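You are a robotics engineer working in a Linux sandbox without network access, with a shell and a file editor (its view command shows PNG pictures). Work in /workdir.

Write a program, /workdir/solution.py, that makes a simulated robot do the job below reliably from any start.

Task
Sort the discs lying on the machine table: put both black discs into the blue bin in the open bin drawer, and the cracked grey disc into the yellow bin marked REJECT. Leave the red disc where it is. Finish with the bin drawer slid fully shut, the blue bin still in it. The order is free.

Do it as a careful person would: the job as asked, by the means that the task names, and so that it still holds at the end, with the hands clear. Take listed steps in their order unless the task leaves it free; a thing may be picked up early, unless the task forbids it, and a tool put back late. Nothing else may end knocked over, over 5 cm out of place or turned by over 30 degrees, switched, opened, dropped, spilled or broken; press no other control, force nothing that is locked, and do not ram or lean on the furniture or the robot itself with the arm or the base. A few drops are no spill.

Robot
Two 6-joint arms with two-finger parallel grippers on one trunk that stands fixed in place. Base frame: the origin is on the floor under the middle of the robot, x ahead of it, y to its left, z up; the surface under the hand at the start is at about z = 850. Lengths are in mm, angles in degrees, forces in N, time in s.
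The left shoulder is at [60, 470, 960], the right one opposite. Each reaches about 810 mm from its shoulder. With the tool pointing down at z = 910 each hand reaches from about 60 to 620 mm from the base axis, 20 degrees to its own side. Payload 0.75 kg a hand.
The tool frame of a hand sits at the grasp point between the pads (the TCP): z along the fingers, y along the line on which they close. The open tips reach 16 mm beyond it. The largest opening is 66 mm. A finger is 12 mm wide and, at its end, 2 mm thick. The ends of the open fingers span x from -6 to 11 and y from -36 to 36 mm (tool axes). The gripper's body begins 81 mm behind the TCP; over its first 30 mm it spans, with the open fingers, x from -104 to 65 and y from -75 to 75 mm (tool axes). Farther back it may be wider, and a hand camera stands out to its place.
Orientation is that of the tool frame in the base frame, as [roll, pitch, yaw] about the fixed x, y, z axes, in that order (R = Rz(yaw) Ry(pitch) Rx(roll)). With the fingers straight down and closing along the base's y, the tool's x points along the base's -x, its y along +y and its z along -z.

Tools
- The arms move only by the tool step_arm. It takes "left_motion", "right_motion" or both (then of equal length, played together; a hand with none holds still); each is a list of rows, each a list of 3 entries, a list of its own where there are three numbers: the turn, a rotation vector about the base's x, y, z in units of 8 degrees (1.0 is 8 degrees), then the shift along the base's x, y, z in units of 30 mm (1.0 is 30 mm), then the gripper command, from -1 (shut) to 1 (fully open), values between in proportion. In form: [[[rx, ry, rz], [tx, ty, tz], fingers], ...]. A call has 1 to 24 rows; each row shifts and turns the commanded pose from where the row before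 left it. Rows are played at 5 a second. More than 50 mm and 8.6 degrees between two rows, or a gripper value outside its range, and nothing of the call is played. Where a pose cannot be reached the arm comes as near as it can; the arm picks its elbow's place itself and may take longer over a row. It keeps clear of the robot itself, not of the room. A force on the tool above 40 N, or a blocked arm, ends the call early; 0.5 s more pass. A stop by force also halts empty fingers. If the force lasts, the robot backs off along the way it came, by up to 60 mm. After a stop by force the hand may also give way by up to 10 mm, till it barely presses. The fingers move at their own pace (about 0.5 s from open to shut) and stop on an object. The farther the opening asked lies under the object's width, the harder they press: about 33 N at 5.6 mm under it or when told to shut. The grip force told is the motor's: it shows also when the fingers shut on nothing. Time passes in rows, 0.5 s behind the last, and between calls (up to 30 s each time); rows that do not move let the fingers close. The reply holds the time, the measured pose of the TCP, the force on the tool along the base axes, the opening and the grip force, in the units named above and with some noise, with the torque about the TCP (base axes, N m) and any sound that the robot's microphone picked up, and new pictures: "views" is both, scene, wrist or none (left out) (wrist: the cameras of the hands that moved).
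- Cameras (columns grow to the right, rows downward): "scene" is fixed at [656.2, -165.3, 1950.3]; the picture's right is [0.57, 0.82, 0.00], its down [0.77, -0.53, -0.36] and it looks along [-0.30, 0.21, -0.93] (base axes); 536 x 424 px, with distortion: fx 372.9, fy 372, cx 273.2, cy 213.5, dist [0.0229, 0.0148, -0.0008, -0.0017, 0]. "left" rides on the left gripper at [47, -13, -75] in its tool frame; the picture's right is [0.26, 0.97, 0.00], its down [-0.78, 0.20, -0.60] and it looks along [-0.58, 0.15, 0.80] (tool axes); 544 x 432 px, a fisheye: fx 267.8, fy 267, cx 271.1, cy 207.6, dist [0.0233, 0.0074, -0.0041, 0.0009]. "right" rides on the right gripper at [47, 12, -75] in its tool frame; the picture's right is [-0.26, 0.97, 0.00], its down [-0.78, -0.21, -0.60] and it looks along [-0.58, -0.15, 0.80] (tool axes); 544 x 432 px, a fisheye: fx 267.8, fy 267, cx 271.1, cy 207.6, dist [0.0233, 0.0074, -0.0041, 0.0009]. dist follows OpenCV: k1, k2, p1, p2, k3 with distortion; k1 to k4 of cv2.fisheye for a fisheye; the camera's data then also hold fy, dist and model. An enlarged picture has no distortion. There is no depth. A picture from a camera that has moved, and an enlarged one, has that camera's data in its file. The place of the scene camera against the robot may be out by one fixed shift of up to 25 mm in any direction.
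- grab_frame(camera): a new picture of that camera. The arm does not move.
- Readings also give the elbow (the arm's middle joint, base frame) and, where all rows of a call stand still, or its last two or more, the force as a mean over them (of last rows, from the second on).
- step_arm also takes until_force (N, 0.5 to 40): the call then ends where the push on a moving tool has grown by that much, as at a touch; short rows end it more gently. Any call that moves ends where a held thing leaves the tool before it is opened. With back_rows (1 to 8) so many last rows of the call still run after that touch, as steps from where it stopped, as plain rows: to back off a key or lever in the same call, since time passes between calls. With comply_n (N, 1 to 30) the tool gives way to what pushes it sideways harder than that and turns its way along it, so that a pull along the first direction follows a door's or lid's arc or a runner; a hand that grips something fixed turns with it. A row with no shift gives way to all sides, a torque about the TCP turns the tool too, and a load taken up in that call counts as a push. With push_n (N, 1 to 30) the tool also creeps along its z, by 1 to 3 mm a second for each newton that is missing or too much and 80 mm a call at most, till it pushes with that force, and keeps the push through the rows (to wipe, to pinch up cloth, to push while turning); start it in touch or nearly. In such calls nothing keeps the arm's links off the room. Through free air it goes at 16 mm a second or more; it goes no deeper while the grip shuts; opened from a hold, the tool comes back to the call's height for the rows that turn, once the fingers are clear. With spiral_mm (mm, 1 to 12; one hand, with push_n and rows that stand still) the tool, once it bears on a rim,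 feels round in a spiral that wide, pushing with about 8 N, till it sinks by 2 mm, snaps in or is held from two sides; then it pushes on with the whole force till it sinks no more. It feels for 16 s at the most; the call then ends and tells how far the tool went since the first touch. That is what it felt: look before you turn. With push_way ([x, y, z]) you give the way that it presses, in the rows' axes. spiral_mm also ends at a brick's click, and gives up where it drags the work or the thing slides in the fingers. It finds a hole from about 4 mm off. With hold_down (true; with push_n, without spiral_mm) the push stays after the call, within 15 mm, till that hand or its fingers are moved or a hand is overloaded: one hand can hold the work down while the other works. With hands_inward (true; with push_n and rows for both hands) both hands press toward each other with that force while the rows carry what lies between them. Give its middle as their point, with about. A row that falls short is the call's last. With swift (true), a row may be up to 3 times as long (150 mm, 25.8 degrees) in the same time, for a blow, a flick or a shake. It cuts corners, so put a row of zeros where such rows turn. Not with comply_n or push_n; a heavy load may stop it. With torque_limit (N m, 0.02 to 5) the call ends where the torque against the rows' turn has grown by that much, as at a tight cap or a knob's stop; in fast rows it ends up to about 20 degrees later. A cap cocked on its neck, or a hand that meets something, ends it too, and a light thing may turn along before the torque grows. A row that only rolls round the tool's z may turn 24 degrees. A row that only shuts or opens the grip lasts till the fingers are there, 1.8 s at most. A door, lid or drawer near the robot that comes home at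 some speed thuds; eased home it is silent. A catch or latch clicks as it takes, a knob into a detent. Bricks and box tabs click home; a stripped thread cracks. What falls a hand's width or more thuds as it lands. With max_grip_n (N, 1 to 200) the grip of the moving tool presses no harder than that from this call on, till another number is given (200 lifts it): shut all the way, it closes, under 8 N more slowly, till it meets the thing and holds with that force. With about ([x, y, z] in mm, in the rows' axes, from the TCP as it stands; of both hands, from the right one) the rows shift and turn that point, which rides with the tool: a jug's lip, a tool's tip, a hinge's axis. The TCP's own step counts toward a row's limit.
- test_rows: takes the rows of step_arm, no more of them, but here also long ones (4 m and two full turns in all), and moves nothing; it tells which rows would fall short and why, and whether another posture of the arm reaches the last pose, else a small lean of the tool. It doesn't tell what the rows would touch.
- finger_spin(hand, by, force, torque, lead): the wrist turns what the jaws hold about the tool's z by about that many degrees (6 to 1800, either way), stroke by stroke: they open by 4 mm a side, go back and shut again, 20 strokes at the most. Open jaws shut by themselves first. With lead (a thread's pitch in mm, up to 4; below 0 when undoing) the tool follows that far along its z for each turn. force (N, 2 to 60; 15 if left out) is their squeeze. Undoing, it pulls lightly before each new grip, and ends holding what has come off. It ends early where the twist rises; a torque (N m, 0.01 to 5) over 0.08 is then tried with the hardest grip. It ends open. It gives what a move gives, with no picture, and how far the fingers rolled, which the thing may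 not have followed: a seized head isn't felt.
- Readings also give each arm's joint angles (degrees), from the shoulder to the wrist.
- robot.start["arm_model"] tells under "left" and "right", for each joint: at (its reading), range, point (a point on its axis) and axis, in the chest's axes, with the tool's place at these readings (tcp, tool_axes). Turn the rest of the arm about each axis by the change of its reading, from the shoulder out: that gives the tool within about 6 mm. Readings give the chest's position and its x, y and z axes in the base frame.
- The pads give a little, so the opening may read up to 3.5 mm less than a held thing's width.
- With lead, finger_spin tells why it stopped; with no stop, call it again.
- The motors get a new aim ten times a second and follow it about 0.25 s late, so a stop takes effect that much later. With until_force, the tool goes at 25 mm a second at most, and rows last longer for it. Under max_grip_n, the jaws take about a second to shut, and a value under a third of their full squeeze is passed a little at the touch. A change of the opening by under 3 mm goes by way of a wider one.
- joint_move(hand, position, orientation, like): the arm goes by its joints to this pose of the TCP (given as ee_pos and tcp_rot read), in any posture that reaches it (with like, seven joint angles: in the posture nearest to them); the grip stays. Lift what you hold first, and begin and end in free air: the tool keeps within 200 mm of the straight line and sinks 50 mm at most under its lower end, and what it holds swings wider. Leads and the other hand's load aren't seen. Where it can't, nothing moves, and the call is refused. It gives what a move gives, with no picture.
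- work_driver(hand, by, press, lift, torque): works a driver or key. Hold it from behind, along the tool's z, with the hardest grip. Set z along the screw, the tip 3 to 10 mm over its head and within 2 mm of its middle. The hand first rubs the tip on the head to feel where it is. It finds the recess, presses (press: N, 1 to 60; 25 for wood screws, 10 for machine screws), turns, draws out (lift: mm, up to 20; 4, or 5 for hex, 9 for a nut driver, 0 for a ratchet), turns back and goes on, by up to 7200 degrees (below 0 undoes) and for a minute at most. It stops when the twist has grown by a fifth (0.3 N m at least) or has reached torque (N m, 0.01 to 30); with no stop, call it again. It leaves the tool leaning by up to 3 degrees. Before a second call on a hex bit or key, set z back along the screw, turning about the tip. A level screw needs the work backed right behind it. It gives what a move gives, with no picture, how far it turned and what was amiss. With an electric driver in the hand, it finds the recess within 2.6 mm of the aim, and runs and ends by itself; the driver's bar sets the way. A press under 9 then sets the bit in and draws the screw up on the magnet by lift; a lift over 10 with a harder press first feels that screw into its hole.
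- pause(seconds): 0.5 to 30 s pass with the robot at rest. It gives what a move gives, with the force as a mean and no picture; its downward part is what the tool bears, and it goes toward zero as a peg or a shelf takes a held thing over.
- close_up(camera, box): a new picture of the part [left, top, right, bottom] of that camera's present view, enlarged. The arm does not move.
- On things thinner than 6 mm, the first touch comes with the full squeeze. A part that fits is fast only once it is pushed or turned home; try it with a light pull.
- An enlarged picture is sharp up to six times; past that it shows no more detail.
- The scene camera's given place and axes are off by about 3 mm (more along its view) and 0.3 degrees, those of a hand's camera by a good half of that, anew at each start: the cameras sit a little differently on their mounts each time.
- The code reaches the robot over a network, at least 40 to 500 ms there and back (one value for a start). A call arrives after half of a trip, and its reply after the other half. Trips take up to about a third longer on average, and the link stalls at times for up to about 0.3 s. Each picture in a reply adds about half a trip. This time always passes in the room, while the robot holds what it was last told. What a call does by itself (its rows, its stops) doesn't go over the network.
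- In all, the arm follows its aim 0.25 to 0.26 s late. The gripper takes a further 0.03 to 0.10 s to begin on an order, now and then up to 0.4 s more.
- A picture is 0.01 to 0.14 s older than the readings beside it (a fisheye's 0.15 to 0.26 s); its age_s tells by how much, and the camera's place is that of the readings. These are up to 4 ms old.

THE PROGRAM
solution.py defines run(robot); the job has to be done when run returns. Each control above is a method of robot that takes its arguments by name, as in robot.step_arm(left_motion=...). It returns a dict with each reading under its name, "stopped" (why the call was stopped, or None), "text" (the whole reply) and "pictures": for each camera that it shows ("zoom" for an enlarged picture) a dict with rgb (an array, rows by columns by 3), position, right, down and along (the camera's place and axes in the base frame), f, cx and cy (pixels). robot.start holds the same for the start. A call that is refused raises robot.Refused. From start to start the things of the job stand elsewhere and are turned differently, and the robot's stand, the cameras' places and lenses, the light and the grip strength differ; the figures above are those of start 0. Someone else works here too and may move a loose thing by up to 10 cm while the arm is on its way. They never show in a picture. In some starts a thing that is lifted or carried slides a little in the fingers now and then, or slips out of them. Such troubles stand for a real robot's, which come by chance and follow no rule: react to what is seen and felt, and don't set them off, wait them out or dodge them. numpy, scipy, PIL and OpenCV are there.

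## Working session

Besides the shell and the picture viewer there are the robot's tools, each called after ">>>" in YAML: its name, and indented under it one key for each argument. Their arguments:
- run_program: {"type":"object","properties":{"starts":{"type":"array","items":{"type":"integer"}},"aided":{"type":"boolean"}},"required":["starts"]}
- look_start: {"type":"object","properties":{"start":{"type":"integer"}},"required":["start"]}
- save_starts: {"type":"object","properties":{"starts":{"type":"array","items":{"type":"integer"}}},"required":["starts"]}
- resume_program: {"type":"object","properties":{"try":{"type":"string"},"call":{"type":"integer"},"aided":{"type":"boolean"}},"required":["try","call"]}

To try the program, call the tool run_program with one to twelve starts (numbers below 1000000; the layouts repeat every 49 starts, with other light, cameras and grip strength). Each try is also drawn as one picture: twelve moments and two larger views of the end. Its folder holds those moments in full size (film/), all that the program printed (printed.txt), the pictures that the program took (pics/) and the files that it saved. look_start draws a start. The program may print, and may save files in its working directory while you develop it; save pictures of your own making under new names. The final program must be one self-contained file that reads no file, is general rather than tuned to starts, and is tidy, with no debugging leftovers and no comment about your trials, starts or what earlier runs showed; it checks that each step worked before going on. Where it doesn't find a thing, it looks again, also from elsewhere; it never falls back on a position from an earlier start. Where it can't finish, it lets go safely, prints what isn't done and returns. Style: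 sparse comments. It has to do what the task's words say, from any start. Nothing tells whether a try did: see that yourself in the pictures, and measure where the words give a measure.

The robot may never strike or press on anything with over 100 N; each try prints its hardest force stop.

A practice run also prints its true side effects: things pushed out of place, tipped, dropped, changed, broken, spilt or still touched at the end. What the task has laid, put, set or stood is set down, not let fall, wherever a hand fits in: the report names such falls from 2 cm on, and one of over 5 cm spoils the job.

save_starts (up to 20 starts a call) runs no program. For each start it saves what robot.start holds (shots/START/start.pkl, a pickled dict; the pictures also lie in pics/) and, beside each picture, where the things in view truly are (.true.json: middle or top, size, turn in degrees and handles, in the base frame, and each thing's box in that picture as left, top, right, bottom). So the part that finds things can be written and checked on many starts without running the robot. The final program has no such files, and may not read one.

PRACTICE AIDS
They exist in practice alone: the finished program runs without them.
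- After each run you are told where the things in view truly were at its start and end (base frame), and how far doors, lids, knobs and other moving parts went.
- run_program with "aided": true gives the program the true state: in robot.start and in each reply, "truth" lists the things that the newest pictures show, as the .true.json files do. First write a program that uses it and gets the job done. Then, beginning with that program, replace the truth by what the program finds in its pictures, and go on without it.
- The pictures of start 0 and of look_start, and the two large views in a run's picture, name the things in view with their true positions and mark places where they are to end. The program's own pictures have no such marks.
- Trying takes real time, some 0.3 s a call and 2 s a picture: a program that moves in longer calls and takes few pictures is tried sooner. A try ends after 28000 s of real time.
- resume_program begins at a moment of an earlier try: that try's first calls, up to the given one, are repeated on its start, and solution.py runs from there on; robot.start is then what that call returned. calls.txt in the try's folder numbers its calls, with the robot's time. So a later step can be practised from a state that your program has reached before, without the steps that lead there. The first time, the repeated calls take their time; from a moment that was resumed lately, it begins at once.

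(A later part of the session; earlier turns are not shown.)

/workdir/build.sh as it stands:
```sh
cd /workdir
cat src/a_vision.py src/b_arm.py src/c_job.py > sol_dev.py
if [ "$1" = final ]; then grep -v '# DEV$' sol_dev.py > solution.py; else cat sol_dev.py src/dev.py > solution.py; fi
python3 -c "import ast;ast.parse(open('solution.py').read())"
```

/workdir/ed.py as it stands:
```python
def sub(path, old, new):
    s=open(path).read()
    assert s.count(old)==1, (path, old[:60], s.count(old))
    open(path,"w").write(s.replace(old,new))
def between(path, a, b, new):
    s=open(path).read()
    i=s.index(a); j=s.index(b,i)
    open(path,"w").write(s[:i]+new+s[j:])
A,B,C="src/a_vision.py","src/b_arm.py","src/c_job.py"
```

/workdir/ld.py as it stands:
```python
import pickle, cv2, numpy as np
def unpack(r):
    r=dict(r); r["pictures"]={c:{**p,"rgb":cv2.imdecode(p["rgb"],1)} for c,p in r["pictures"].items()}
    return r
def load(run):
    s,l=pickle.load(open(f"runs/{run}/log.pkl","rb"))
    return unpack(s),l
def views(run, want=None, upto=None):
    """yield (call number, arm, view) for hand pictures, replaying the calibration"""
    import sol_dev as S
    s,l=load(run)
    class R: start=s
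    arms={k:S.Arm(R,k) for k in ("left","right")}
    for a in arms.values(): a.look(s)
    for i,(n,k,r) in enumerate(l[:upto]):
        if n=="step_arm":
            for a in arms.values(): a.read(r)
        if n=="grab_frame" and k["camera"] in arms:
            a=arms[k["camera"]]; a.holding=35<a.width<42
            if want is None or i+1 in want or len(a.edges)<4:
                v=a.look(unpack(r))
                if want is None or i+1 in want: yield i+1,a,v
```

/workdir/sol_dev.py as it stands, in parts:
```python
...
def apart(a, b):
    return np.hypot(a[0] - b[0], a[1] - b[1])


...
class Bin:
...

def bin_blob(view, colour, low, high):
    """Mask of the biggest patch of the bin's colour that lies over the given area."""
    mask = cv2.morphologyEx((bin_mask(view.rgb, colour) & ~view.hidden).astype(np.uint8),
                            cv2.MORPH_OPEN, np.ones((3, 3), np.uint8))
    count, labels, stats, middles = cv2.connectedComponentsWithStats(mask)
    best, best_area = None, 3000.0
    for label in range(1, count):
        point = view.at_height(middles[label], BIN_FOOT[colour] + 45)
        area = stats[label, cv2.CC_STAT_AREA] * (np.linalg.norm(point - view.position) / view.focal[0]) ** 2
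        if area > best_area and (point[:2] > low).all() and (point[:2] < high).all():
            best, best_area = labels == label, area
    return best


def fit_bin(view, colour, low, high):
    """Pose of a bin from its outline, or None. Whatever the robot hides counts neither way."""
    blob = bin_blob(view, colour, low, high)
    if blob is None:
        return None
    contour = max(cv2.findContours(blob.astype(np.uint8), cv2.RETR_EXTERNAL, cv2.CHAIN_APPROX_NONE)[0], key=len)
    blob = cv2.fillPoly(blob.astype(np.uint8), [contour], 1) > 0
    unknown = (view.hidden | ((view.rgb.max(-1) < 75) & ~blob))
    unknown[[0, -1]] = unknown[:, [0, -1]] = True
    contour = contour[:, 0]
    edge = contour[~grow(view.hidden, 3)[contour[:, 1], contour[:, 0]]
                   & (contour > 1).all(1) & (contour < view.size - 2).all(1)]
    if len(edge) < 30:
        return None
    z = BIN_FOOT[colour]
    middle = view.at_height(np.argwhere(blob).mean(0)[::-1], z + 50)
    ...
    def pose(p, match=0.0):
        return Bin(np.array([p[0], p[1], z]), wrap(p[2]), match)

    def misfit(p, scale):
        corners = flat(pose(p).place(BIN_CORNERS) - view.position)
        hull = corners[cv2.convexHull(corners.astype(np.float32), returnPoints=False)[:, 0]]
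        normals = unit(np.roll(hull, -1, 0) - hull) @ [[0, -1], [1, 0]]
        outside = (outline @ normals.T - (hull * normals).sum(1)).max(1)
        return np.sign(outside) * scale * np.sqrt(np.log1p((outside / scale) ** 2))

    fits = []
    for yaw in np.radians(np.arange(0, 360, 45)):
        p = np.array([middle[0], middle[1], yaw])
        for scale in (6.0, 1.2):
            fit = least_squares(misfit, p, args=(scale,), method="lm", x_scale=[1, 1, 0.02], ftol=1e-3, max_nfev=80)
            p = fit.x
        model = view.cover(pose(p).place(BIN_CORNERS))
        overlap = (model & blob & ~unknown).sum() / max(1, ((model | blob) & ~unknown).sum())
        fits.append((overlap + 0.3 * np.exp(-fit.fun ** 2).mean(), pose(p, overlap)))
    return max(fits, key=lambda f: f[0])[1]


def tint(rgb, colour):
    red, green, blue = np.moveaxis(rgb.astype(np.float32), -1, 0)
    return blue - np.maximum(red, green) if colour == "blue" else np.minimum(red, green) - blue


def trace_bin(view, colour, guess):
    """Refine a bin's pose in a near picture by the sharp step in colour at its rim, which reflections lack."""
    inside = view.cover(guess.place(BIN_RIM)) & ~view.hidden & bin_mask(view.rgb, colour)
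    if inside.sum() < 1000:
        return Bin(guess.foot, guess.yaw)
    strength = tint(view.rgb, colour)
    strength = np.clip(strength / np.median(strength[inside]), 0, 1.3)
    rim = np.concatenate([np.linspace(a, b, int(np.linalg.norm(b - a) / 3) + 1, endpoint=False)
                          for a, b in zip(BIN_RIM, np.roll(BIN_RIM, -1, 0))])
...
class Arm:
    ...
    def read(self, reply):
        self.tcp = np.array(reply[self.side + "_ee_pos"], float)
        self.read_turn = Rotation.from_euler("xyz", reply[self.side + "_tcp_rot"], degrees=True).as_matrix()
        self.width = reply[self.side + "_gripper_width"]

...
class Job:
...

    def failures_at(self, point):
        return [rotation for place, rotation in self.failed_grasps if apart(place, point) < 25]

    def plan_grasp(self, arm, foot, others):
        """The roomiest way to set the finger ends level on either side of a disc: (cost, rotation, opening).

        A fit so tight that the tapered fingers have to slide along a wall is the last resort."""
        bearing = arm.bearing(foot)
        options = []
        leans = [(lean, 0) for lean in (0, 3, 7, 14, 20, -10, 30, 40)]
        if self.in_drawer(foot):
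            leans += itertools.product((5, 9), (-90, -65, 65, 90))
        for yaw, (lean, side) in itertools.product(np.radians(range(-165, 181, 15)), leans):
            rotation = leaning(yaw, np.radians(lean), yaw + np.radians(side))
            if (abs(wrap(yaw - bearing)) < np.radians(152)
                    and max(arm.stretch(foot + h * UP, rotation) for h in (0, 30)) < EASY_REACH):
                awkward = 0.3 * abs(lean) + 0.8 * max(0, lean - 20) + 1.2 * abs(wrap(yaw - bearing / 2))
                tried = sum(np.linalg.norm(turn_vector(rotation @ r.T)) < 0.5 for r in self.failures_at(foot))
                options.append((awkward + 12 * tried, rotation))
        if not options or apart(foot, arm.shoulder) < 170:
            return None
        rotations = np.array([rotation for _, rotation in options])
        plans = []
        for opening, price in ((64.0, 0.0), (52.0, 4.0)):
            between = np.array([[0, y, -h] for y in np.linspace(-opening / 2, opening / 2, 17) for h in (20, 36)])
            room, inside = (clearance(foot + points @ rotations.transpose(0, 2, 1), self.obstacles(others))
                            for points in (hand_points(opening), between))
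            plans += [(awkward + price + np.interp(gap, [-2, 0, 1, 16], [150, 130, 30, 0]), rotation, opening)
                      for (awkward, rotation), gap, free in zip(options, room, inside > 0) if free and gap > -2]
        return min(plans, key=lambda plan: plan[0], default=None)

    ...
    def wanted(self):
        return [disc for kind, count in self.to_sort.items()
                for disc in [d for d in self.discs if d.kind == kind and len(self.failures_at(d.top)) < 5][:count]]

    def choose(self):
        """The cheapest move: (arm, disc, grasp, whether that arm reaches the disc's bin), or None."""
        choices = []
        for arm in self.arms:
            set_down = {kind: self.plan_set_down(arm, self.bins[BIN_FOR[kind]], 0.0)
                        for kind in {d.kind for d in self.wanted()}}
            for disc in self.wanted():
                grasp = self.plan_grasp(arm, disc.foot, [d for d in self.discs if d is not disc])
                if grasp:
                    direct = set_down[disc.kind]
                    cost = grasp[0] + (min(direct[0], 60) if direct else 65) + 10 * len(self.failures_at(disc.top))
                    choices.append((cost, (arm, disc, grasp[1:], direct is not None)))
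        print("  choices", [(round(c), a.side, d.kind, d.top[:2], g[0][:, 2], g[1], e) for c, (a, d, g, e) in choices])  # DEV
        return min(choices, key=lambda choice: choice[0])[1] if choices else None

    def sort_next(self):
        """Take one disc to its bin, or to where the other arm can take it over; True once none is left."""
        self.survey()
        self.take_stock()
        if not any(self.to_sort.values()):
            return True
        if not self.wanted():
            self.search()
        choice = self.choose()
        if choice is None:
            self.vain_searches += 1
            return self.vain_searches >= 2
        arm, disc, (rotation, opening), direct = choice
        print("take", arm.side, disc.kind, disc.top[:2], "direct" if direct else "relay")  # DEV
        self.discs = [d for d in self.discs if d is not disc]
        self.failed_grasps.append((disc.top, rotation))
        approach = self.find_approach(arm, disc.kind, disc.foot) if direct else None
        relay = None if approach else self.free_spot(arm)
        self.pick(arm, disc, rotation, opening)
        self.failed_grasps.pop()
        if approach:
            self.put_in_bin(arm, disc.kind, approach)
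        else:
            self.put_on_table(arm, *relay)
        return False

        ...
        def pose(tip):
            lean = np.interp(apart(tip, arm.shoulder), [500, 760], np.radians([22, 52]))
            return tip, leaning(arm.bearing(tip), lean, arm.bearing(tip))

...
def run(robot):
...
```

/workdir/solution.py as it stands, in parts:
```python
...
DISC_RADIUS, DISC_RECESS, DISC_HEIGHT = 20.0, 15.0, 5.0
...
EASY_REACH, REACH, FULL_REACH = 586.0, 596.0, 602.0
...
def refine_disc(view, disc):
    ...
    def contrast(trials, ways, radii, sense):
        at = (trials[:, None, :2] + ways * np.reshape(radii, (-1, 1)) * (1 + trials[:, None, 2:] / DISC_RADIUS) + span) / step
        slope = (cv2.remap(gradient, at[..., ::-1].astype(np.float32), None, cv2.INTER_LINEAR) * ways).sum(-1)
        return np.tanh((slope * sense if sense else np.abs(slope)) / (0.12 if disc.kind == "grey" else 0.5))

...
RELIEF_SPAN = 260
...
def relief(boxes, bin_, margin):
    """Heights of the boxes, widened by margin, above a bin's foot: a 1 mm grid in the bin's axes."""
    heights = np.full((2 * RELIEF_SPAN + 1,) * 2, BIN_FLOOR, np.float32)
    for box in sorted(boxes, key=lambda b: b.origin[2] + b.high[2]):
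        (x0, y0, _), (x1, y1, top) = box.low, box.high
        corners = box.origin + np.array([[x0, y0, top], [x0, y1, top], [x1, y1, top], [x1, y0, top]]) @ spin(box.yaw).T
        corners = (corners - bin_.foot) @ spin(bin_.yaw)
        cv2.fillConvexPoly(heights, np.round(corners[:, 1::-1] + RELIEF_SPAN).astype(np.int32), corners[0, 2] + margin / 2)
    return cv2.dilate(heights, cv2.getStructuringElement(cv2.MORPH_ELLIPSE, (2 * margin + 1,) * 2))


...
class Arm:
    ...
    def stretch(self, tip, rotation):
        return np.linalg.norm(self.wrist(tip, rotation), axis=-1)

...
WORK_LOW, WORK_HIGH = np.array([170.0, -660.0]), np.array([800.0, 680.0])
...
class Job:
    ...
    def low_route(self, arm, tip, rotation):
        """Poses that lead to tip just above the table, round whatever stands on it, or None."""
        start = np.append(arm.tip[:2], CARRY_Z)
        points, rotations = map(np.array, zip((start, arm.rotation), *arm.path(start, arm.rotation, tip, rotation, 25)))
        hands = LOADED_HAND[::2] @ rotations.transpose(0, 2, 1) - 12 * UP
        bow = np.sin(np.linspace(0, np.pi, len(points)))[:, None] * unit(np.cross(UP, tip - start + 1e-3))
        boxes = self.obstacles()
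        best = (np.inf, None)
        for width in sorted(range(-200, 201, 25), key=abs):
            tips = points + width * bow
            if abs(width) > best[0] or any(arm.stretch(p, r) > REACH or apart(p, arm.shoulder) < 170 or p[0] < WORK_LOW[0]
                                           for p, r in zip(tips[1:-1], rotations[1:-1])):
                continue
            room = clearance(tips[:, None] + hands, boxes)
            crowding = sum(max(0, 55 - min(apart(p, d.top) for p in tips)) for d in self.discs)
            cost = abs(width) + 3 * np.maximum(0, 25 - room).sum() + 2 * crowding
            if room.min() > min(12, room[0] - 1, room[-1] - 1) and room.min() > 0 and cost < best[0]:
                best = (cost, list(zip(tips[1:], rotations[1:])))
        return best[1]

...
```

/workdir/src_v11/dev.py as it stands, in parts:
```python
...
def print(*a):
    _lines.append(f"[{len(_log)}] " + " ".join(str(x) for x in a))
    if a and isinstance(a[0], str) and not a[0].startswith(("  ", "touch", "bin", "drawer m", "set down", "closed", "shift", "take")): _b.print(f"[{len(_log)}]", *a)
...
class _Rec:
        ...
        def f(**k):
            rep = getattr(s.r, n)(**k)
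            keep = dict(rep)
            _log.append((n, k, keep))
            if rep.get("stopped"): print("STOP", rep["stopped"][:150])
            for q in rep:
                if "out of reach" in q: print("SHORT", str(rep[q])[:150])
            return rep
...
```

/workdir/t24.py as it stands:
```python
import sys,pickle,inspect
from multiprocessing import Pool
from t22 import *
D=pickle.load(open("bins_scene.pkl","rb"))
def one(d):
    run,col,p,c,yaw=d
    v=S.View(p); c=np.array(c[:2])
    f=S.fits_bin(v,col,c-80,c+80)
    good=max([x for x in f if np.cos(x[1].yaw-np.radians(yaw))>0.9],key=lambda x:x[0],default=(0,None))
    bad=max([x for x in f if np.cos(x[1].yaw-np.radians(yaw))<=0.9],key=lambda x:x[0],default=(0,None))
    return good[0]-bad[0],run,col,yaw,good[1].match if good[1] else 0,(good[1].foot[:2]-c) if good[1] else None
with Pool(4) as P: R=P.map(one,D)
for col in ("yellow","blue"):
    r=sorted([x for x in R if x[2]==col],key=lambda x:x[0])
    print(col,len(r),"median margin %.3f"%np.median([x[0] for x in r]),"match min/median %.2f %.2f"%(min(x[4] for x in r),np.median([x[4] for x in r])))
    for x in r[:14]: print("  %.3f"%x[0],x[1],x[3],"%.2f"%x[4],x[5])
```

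View /workdir/v_flip3.png

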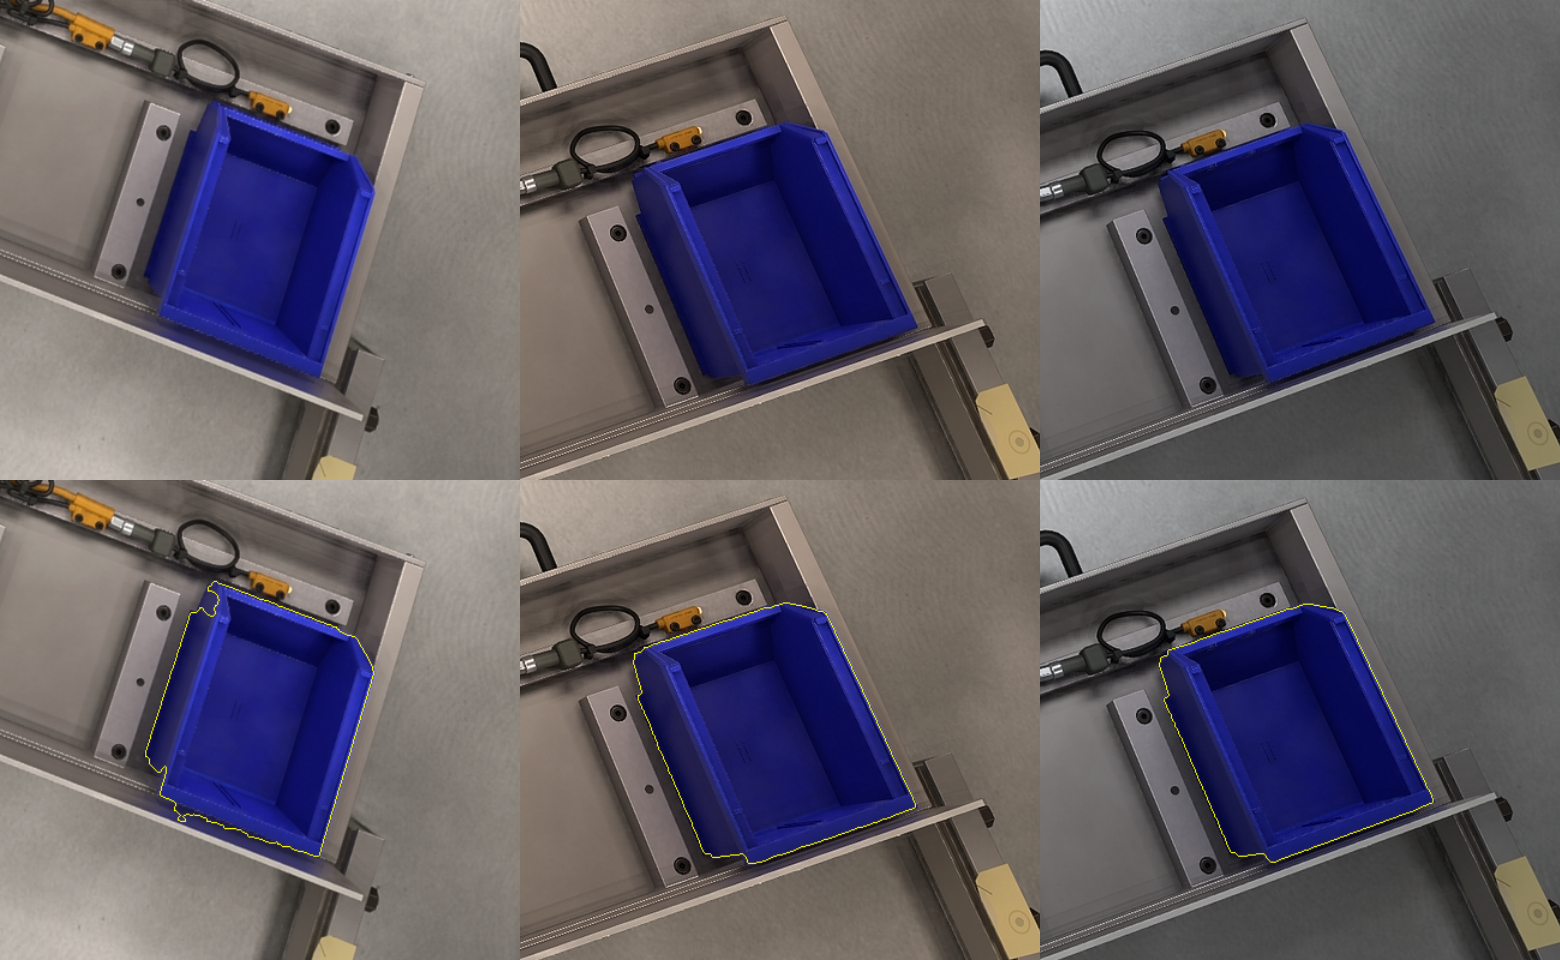

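```bash
cd /workdir && cp sol_dev.py sol_old.py && python3 - <<'E'
from ed import *
sub(A,'''    contour = max(cv2.findContours(blob.astype(np.uint8), cv2.RETR_EXTERNAL, cv2.CHAIN_APPROX_NONE)[0], key=len)
    blob = cv2.fillPoly(blob.astype(np.uint8), [contour], 1) > 0
''','''    # The bin's reflection in the table has the same hue, but is paler.
    strength = tint(cv2.GaussianBlur(view.rgb, (0, 0), 0.7), colour)
    blob &= strength >= 0.45 * np.median(strength[blob])
    contour = max(cv2.findContours(blob.astype(np.uint8), cv2.RETR_EXTERNAL, cv2.CHAIN_APPROX_NONE)[0], key=len)
    blob = cv2.fillPoly(np.zeros(blob.shape, np.uint8), [contour], 1) > 0
''')
sub(A,'''    fits = []
    for yaw in np.radians(np.arange(0, 360, 45)):''','''    pixel = depth / view.focal[0]
    sliver = cv2.getStructuringElement(cv2.MORPH_ELLIPSE, (int(2.5 / pixel) + 1,) * 2)
    fits = []
    for yaw in np.radians(np.arange(0, 360, 45)):''')
sub(A,'''        fits.append((overlap + 0.3 * np.exp(-fit.fun ** 2).mean(), pose(p, overlap)))
''','''        # The two ends differ only in their corners, so slivers along the edges must not count.
        wrong = cv2.morphologyEx(((model ^ blob) & ~unknown).astype(np.uint8), cv2.MORPH_OPEN, sliver)
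        fits.append((300 * np.exp(-fit.fun ** 2).mean() - pixel ** 2 * np.count_nonzero(wrong), pose(p, overlap)))
''')
s=open(A).read()
i=s.index("def tint("); j=s.index("def trace_bin")
t=s[i:j]; s=s[:i]+s[j:]
s=s.replace("def bin_blob(", t+"def bin_blob(")
open(A,"w").write(s)

sub(C,'''    def failures_at(self, point):
        return [rotation for place, rotation in self.failed_grasps if apart(place, point) < 25]
''','''    def failures_at(self, point, *arms):
        return [rotation for arm, place, rotation in self.failed_grasps if arm in arms and apart(place, point) < 25]
''')
sub(C,"for r in self.failures_at(foot))","for r in self.failures_at(foot, arm))")
sub(C,'''        return [disc for kind, count in self.to_sort.items()
                for disc in [d for d in self.discs if d.kind == kind and len(self.failures_at(d.top)) < 5][:count]]
''','''        hopeful = [d for d in self.discs if len(self.failures_at(d.top, *self.arms)) < 6]
        return [disc for kind, count in self.to_sort.items() for disc in [d for d in hopeful if d.kind == kind][:count]]
''')
sub(C,'''                    cost = grasp[0] + (min(direct[0], 60) if direct else 65) + 10 * len(self.failures_at(disc.top))
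''','''                    cost = grasp[0] + (min(direct[0], 60) if direct else 65) + 20 * len(self.failures_at(disc.top, arm))
''')
sub(C,"self.failed_grasps.append((disc.top, rotation))","self.failed_grasps.append((arm, disc.top, rotation))")
E
bash build.sh && time python3 t24.py | grep -v "^  [0-9][0-9][0-9][0-9]" | head -40
cat > t26.py <<'E'
# hand-view fits (fallback path): old against new
import glob,json,sys
from multiprocessing import Pool
from ld import *
import sol_dev as S, sol_old as O
def one(run):
    n=int(run.split("start")[1]); out=[]
    T={t["name"]:t for t in json.load(open(f"shots/{n%49}/pics/000_scene.true.json"))["things"]}
    for i,a,v in views(run,upto=20):
        for col,name in (("yellow","parts bin"),("blue","blue bin")):
            r=[]
            for M in (O,S):
                b=M.fit_bin(v,col,S.WORK_LOW,S.WORK_HIGH+200)
                b=b and M.trace_bin(v,col,b)
                r.append(None if b is None or b.match<=0.6 else (S.apart(b.foot,T[name]["centre"])<25 and np.cos(b.yaw-np.radians(T[name]["yaw"]+90))>0.95))
            out.append((col,*r))
    return out
runs=[f.split("/")[1] for f in sorted(glob.glob("runs/01[89]*/log.pkl"))]
with Pool(2) as P: R=sum(P.map(one,runs),[])
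from collections import Counter
for k,c in sorted(Counter((a,str(b),str(c)) for a,b,c in R).items()): print(k,c)
E
time python3 t26.py
```

```text
yellow 87 median margin 1567.760 match min/median 0.94 0.97
  197.761 009_start26 21.0 0.98 [ 1.2 -1.2]
  224.300 008_start0 85.0 0.98 [3.2 5. ]
  237.965 014_start50 -83.0 0.99 [-4.8  2.5]
  261.309 019_start74 -31.0 0.99 [-3.3  4.8]
  292.542 009_start30 156.0 0.96 [-2.7  3.5]
  336.437 011_start30 156.0 0.96 [-3.2  5.3]
  367.320 019_start73 240.0 0.99 [ 2.7 -4.2]
  409.617 013_start25 -31.0 0.98 [-3.8  5.5]
  432.772 019_start78 138.0 0.98 [ 1.2 -8.1]
  566.202 009_start22 79.0 0.98 [-5.5  7. ]
  587.101 008_start22 79.0 0.98 [-6.7  6.8]
  607.294 019_start75 21.0 0.98 [-2.   0.3]
  621.129 009_start8 103.0 0.99 [ 3.3 -1.5]
  648.512 020_start123 -31.0 0.98 [-3.3  2.4]
blue 86 median margin 1029.704 match min/median 0.80 0.98
  161.611 011_start30 0.0 0.99 [-4.7 -4. ]
  177.886 014_start51 0.0 0.99 [-4.2  0.2]
  180.141 009_start30 0.0 0.99 [-3.7 -4. ]
  181.950 012_start14 0.0 0.99 [1.5 2.2]
  182.818 018_start62 0.0 0.99 [-6.8 -5.6]
  206.486 019_start98 0.0 0.98 [-1.4  1.1]
  223.177 020_start100 0.0 0.98 [-2.2 -1.9]
  231.111 019_start80 0.0 0.98 [-5.7  4.5]
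  253.772 014_start56 0.0 0.98 [-1.9  4.5]
  271.144 019_start78 0.0 0.98 [ 1.8 -1. ]
  278.020 018_start63 0.0 0.99 [0.8 3.2]
  279.697 014_start54 0.0 0.98 [0.5 1.2]
  283.728 014_start49 0.0 0.99 [2.3 1.6]
  318.389 014_start50 0.0 0.99 [-5.4  0.4]
('blue', 'False', 'False') 1
('blue', 'None', 'None') 52
('blue', 'None', 'True') 14
('blue', 'True', 'None') 3
('blue', 'True', 'True') 26
('yellow', 'False', 'False') 1
('yellow', 'None', 'None') 51
('yellow', 'True', 'True') 44
real	0m33.:00s
user	1m5.051s
sys	0m0.777s

real	5m53.525s
user	10m39.079s
sys	0m45.118s
```

```bash
cd /workdir && cp -r src src_v12 && bash build.sh final && wc solution.py && grep -n "DEV\|open(\|pickle\|truth" solution.py; awk 'length>120{print FILENAME": "FNR": "length}' solution.py; python3 -m pyflakes solution.py 2>&1 | head; grep -n "print(" solution.py; grep -n "#" solution.py; python3 - <<'E'
import ast,re,collections
src=open("solution.py").read(); t=ast.parse(src)
words=collections.Counter(re.findall(r"[A-Za-z_]\w*",src))
for n in ast.walk(t):
    if isinstance(n,(ast.FunctionDef,ast.ClassDef)) and words[n.name]<2: print("unused def",n.name)
    if isinstance(n,ast.FunctionDef):
        st={x.id for x in ast.walk(n) if isinstance(x,ast.Name) and isinstance(x.ctx,ast.Store)}|{a.arg for a in n.args.args}
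        ld={x.id for x in ast.walk(n) if isinstance(x,ast.Name) and isinstance(x.ctx,ast.Load)}
        if st-ld-{"_","self"}: print(n.name,"unused",st-ld-{"_","self"})
for n in t.body:
    if isinstance(n,ast.Assign):
        for x in ast.walk(n.targets[0]):
            if isinstance(x,ast.Name) and words[x.id]<2: print("unused const",x.id)
at=collections.Counter((x.attr,type(x.ctx).__name__) for x in ast.walk(t) if isinstance(x,ast.Attribute))
print("stored only",[a for a,c in at if c=="Store" and (a,"Load") not in at])
E
```

```text
 1302  7743 63372 solution.py
solution.py: 260: 126
solution.py: 506: 123
solution.py: 896: 122
python3.13: No module named pyflakes
1143:            print("The %s disc slipped out of the fingers at the %s bin." % (kind, colour))
1278:                print("While backing off: %s" % setback)
1286:                print("Looking again: %s" % setback)
1302:    print("Not done: " + "; ".join(undone) if undone else "Done: the discs are sorted and the drawer is shut.")
23:# Bin axes: x runs from the low front lip to the back wall.
70:# ---------------------------------------------------------------- cameras
181:# ---------------------------------------------------------------- discs
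252:    # Each rim: directions, radius, and whether it brightens outwards (1), darkens (-1) or may do either (0).
274:# ---------------------------------------------------------------- bins and drawer
318:    # The bin's reflection in the table has the same hue, but is paler.
363:        # The two ends differ only in their corners, so slivers along the edges must not count.
430:# ---------------------------------------------------------------- hand shape and obstacles
432:# Cuts through one finger: height above its end, span along the tool's x, inner and outer face.
515:# ---------------------------------------------------------------- arms
704:# ---------------------------------------------------------------- the job
740:    # ---- looking
793:            # Only black discs pass over the drawer, and the cable loops in it look like grey ones.
863:    # ---- moving about
929:    # ---- picking
986:        # A leaning finger meets the table with one corner; that corner should be beside the disc's middle.
991:        # The drawer's front hides a disc behind it, unless the camera is straight above.
1018:    # ---- placing
1071:            # Friction alone can hold the hand back, but only while the command still lies above it.
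1134:            # Once it is within the walls, the disc can only end in the bin, though perhaps on top of another.
1174:    # ---- sorting
1231:    # ---- the drawer
1266:    # ---- keeping on
stored only []
```

```bash
cd /workdir && python3 - <<'E'
from ed import *
sub(A,'''        at = (trials[:, None, :2] + ways * np.reshape(radii, (-1, 1)) * (1 + trials[:, None, 2:] / DISC_RADIUS) + span) / step
''','''        scales = 1 + trials[:, None, 2:] / DISC_RADIUS
        at = (trials[:, None, :2] + ways * np.reshape(radii, (-1, 1)) * scales + span) / step
''')
sub(B,'''        cv2.fillConvexPoly(heights, np.round(corners[:, 1::-1] + RELIEF_SPAN).astype(np.int32), corners[0, 2] + margin / 2)
''','''        cells = np.round(corners[:, 1::-1] + RELIEF_SPAN).astype(np.int32)
        cv2.fillConvexPoly(heights, cells, corners[0, 2] + margin / 2)
''')
sub(C,'''            if abs(width) > best[0] or any(arm.stretch(p, r) > REACH or apart(p, arm.shoulder) < 170 or p[0] < WORK_LOW[0]
                                           for p, r in zip(tips[1:-1], rotations[1:-1])):
                continue
''','''            unreachable = any(arm.stretch(p, r) > REACH or apart(p, arm.shoulder) < 170 or p[0] < WORK_LOW[0]
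                              for p, r in zip(tips[1:-1], rotations[1:-1]))
            if unreachable or abs(width) > best[0]:
                continue
''')
E
bash build.sh final && awk 'length>120{print FILENAME": "FNR": "length}' solution.py; python3 -c "import solution" && md5sum solution.py && cp solution.py final_a.py
```

```text
67c50f032a939199d3bf7b129210b57f  solution.py
```

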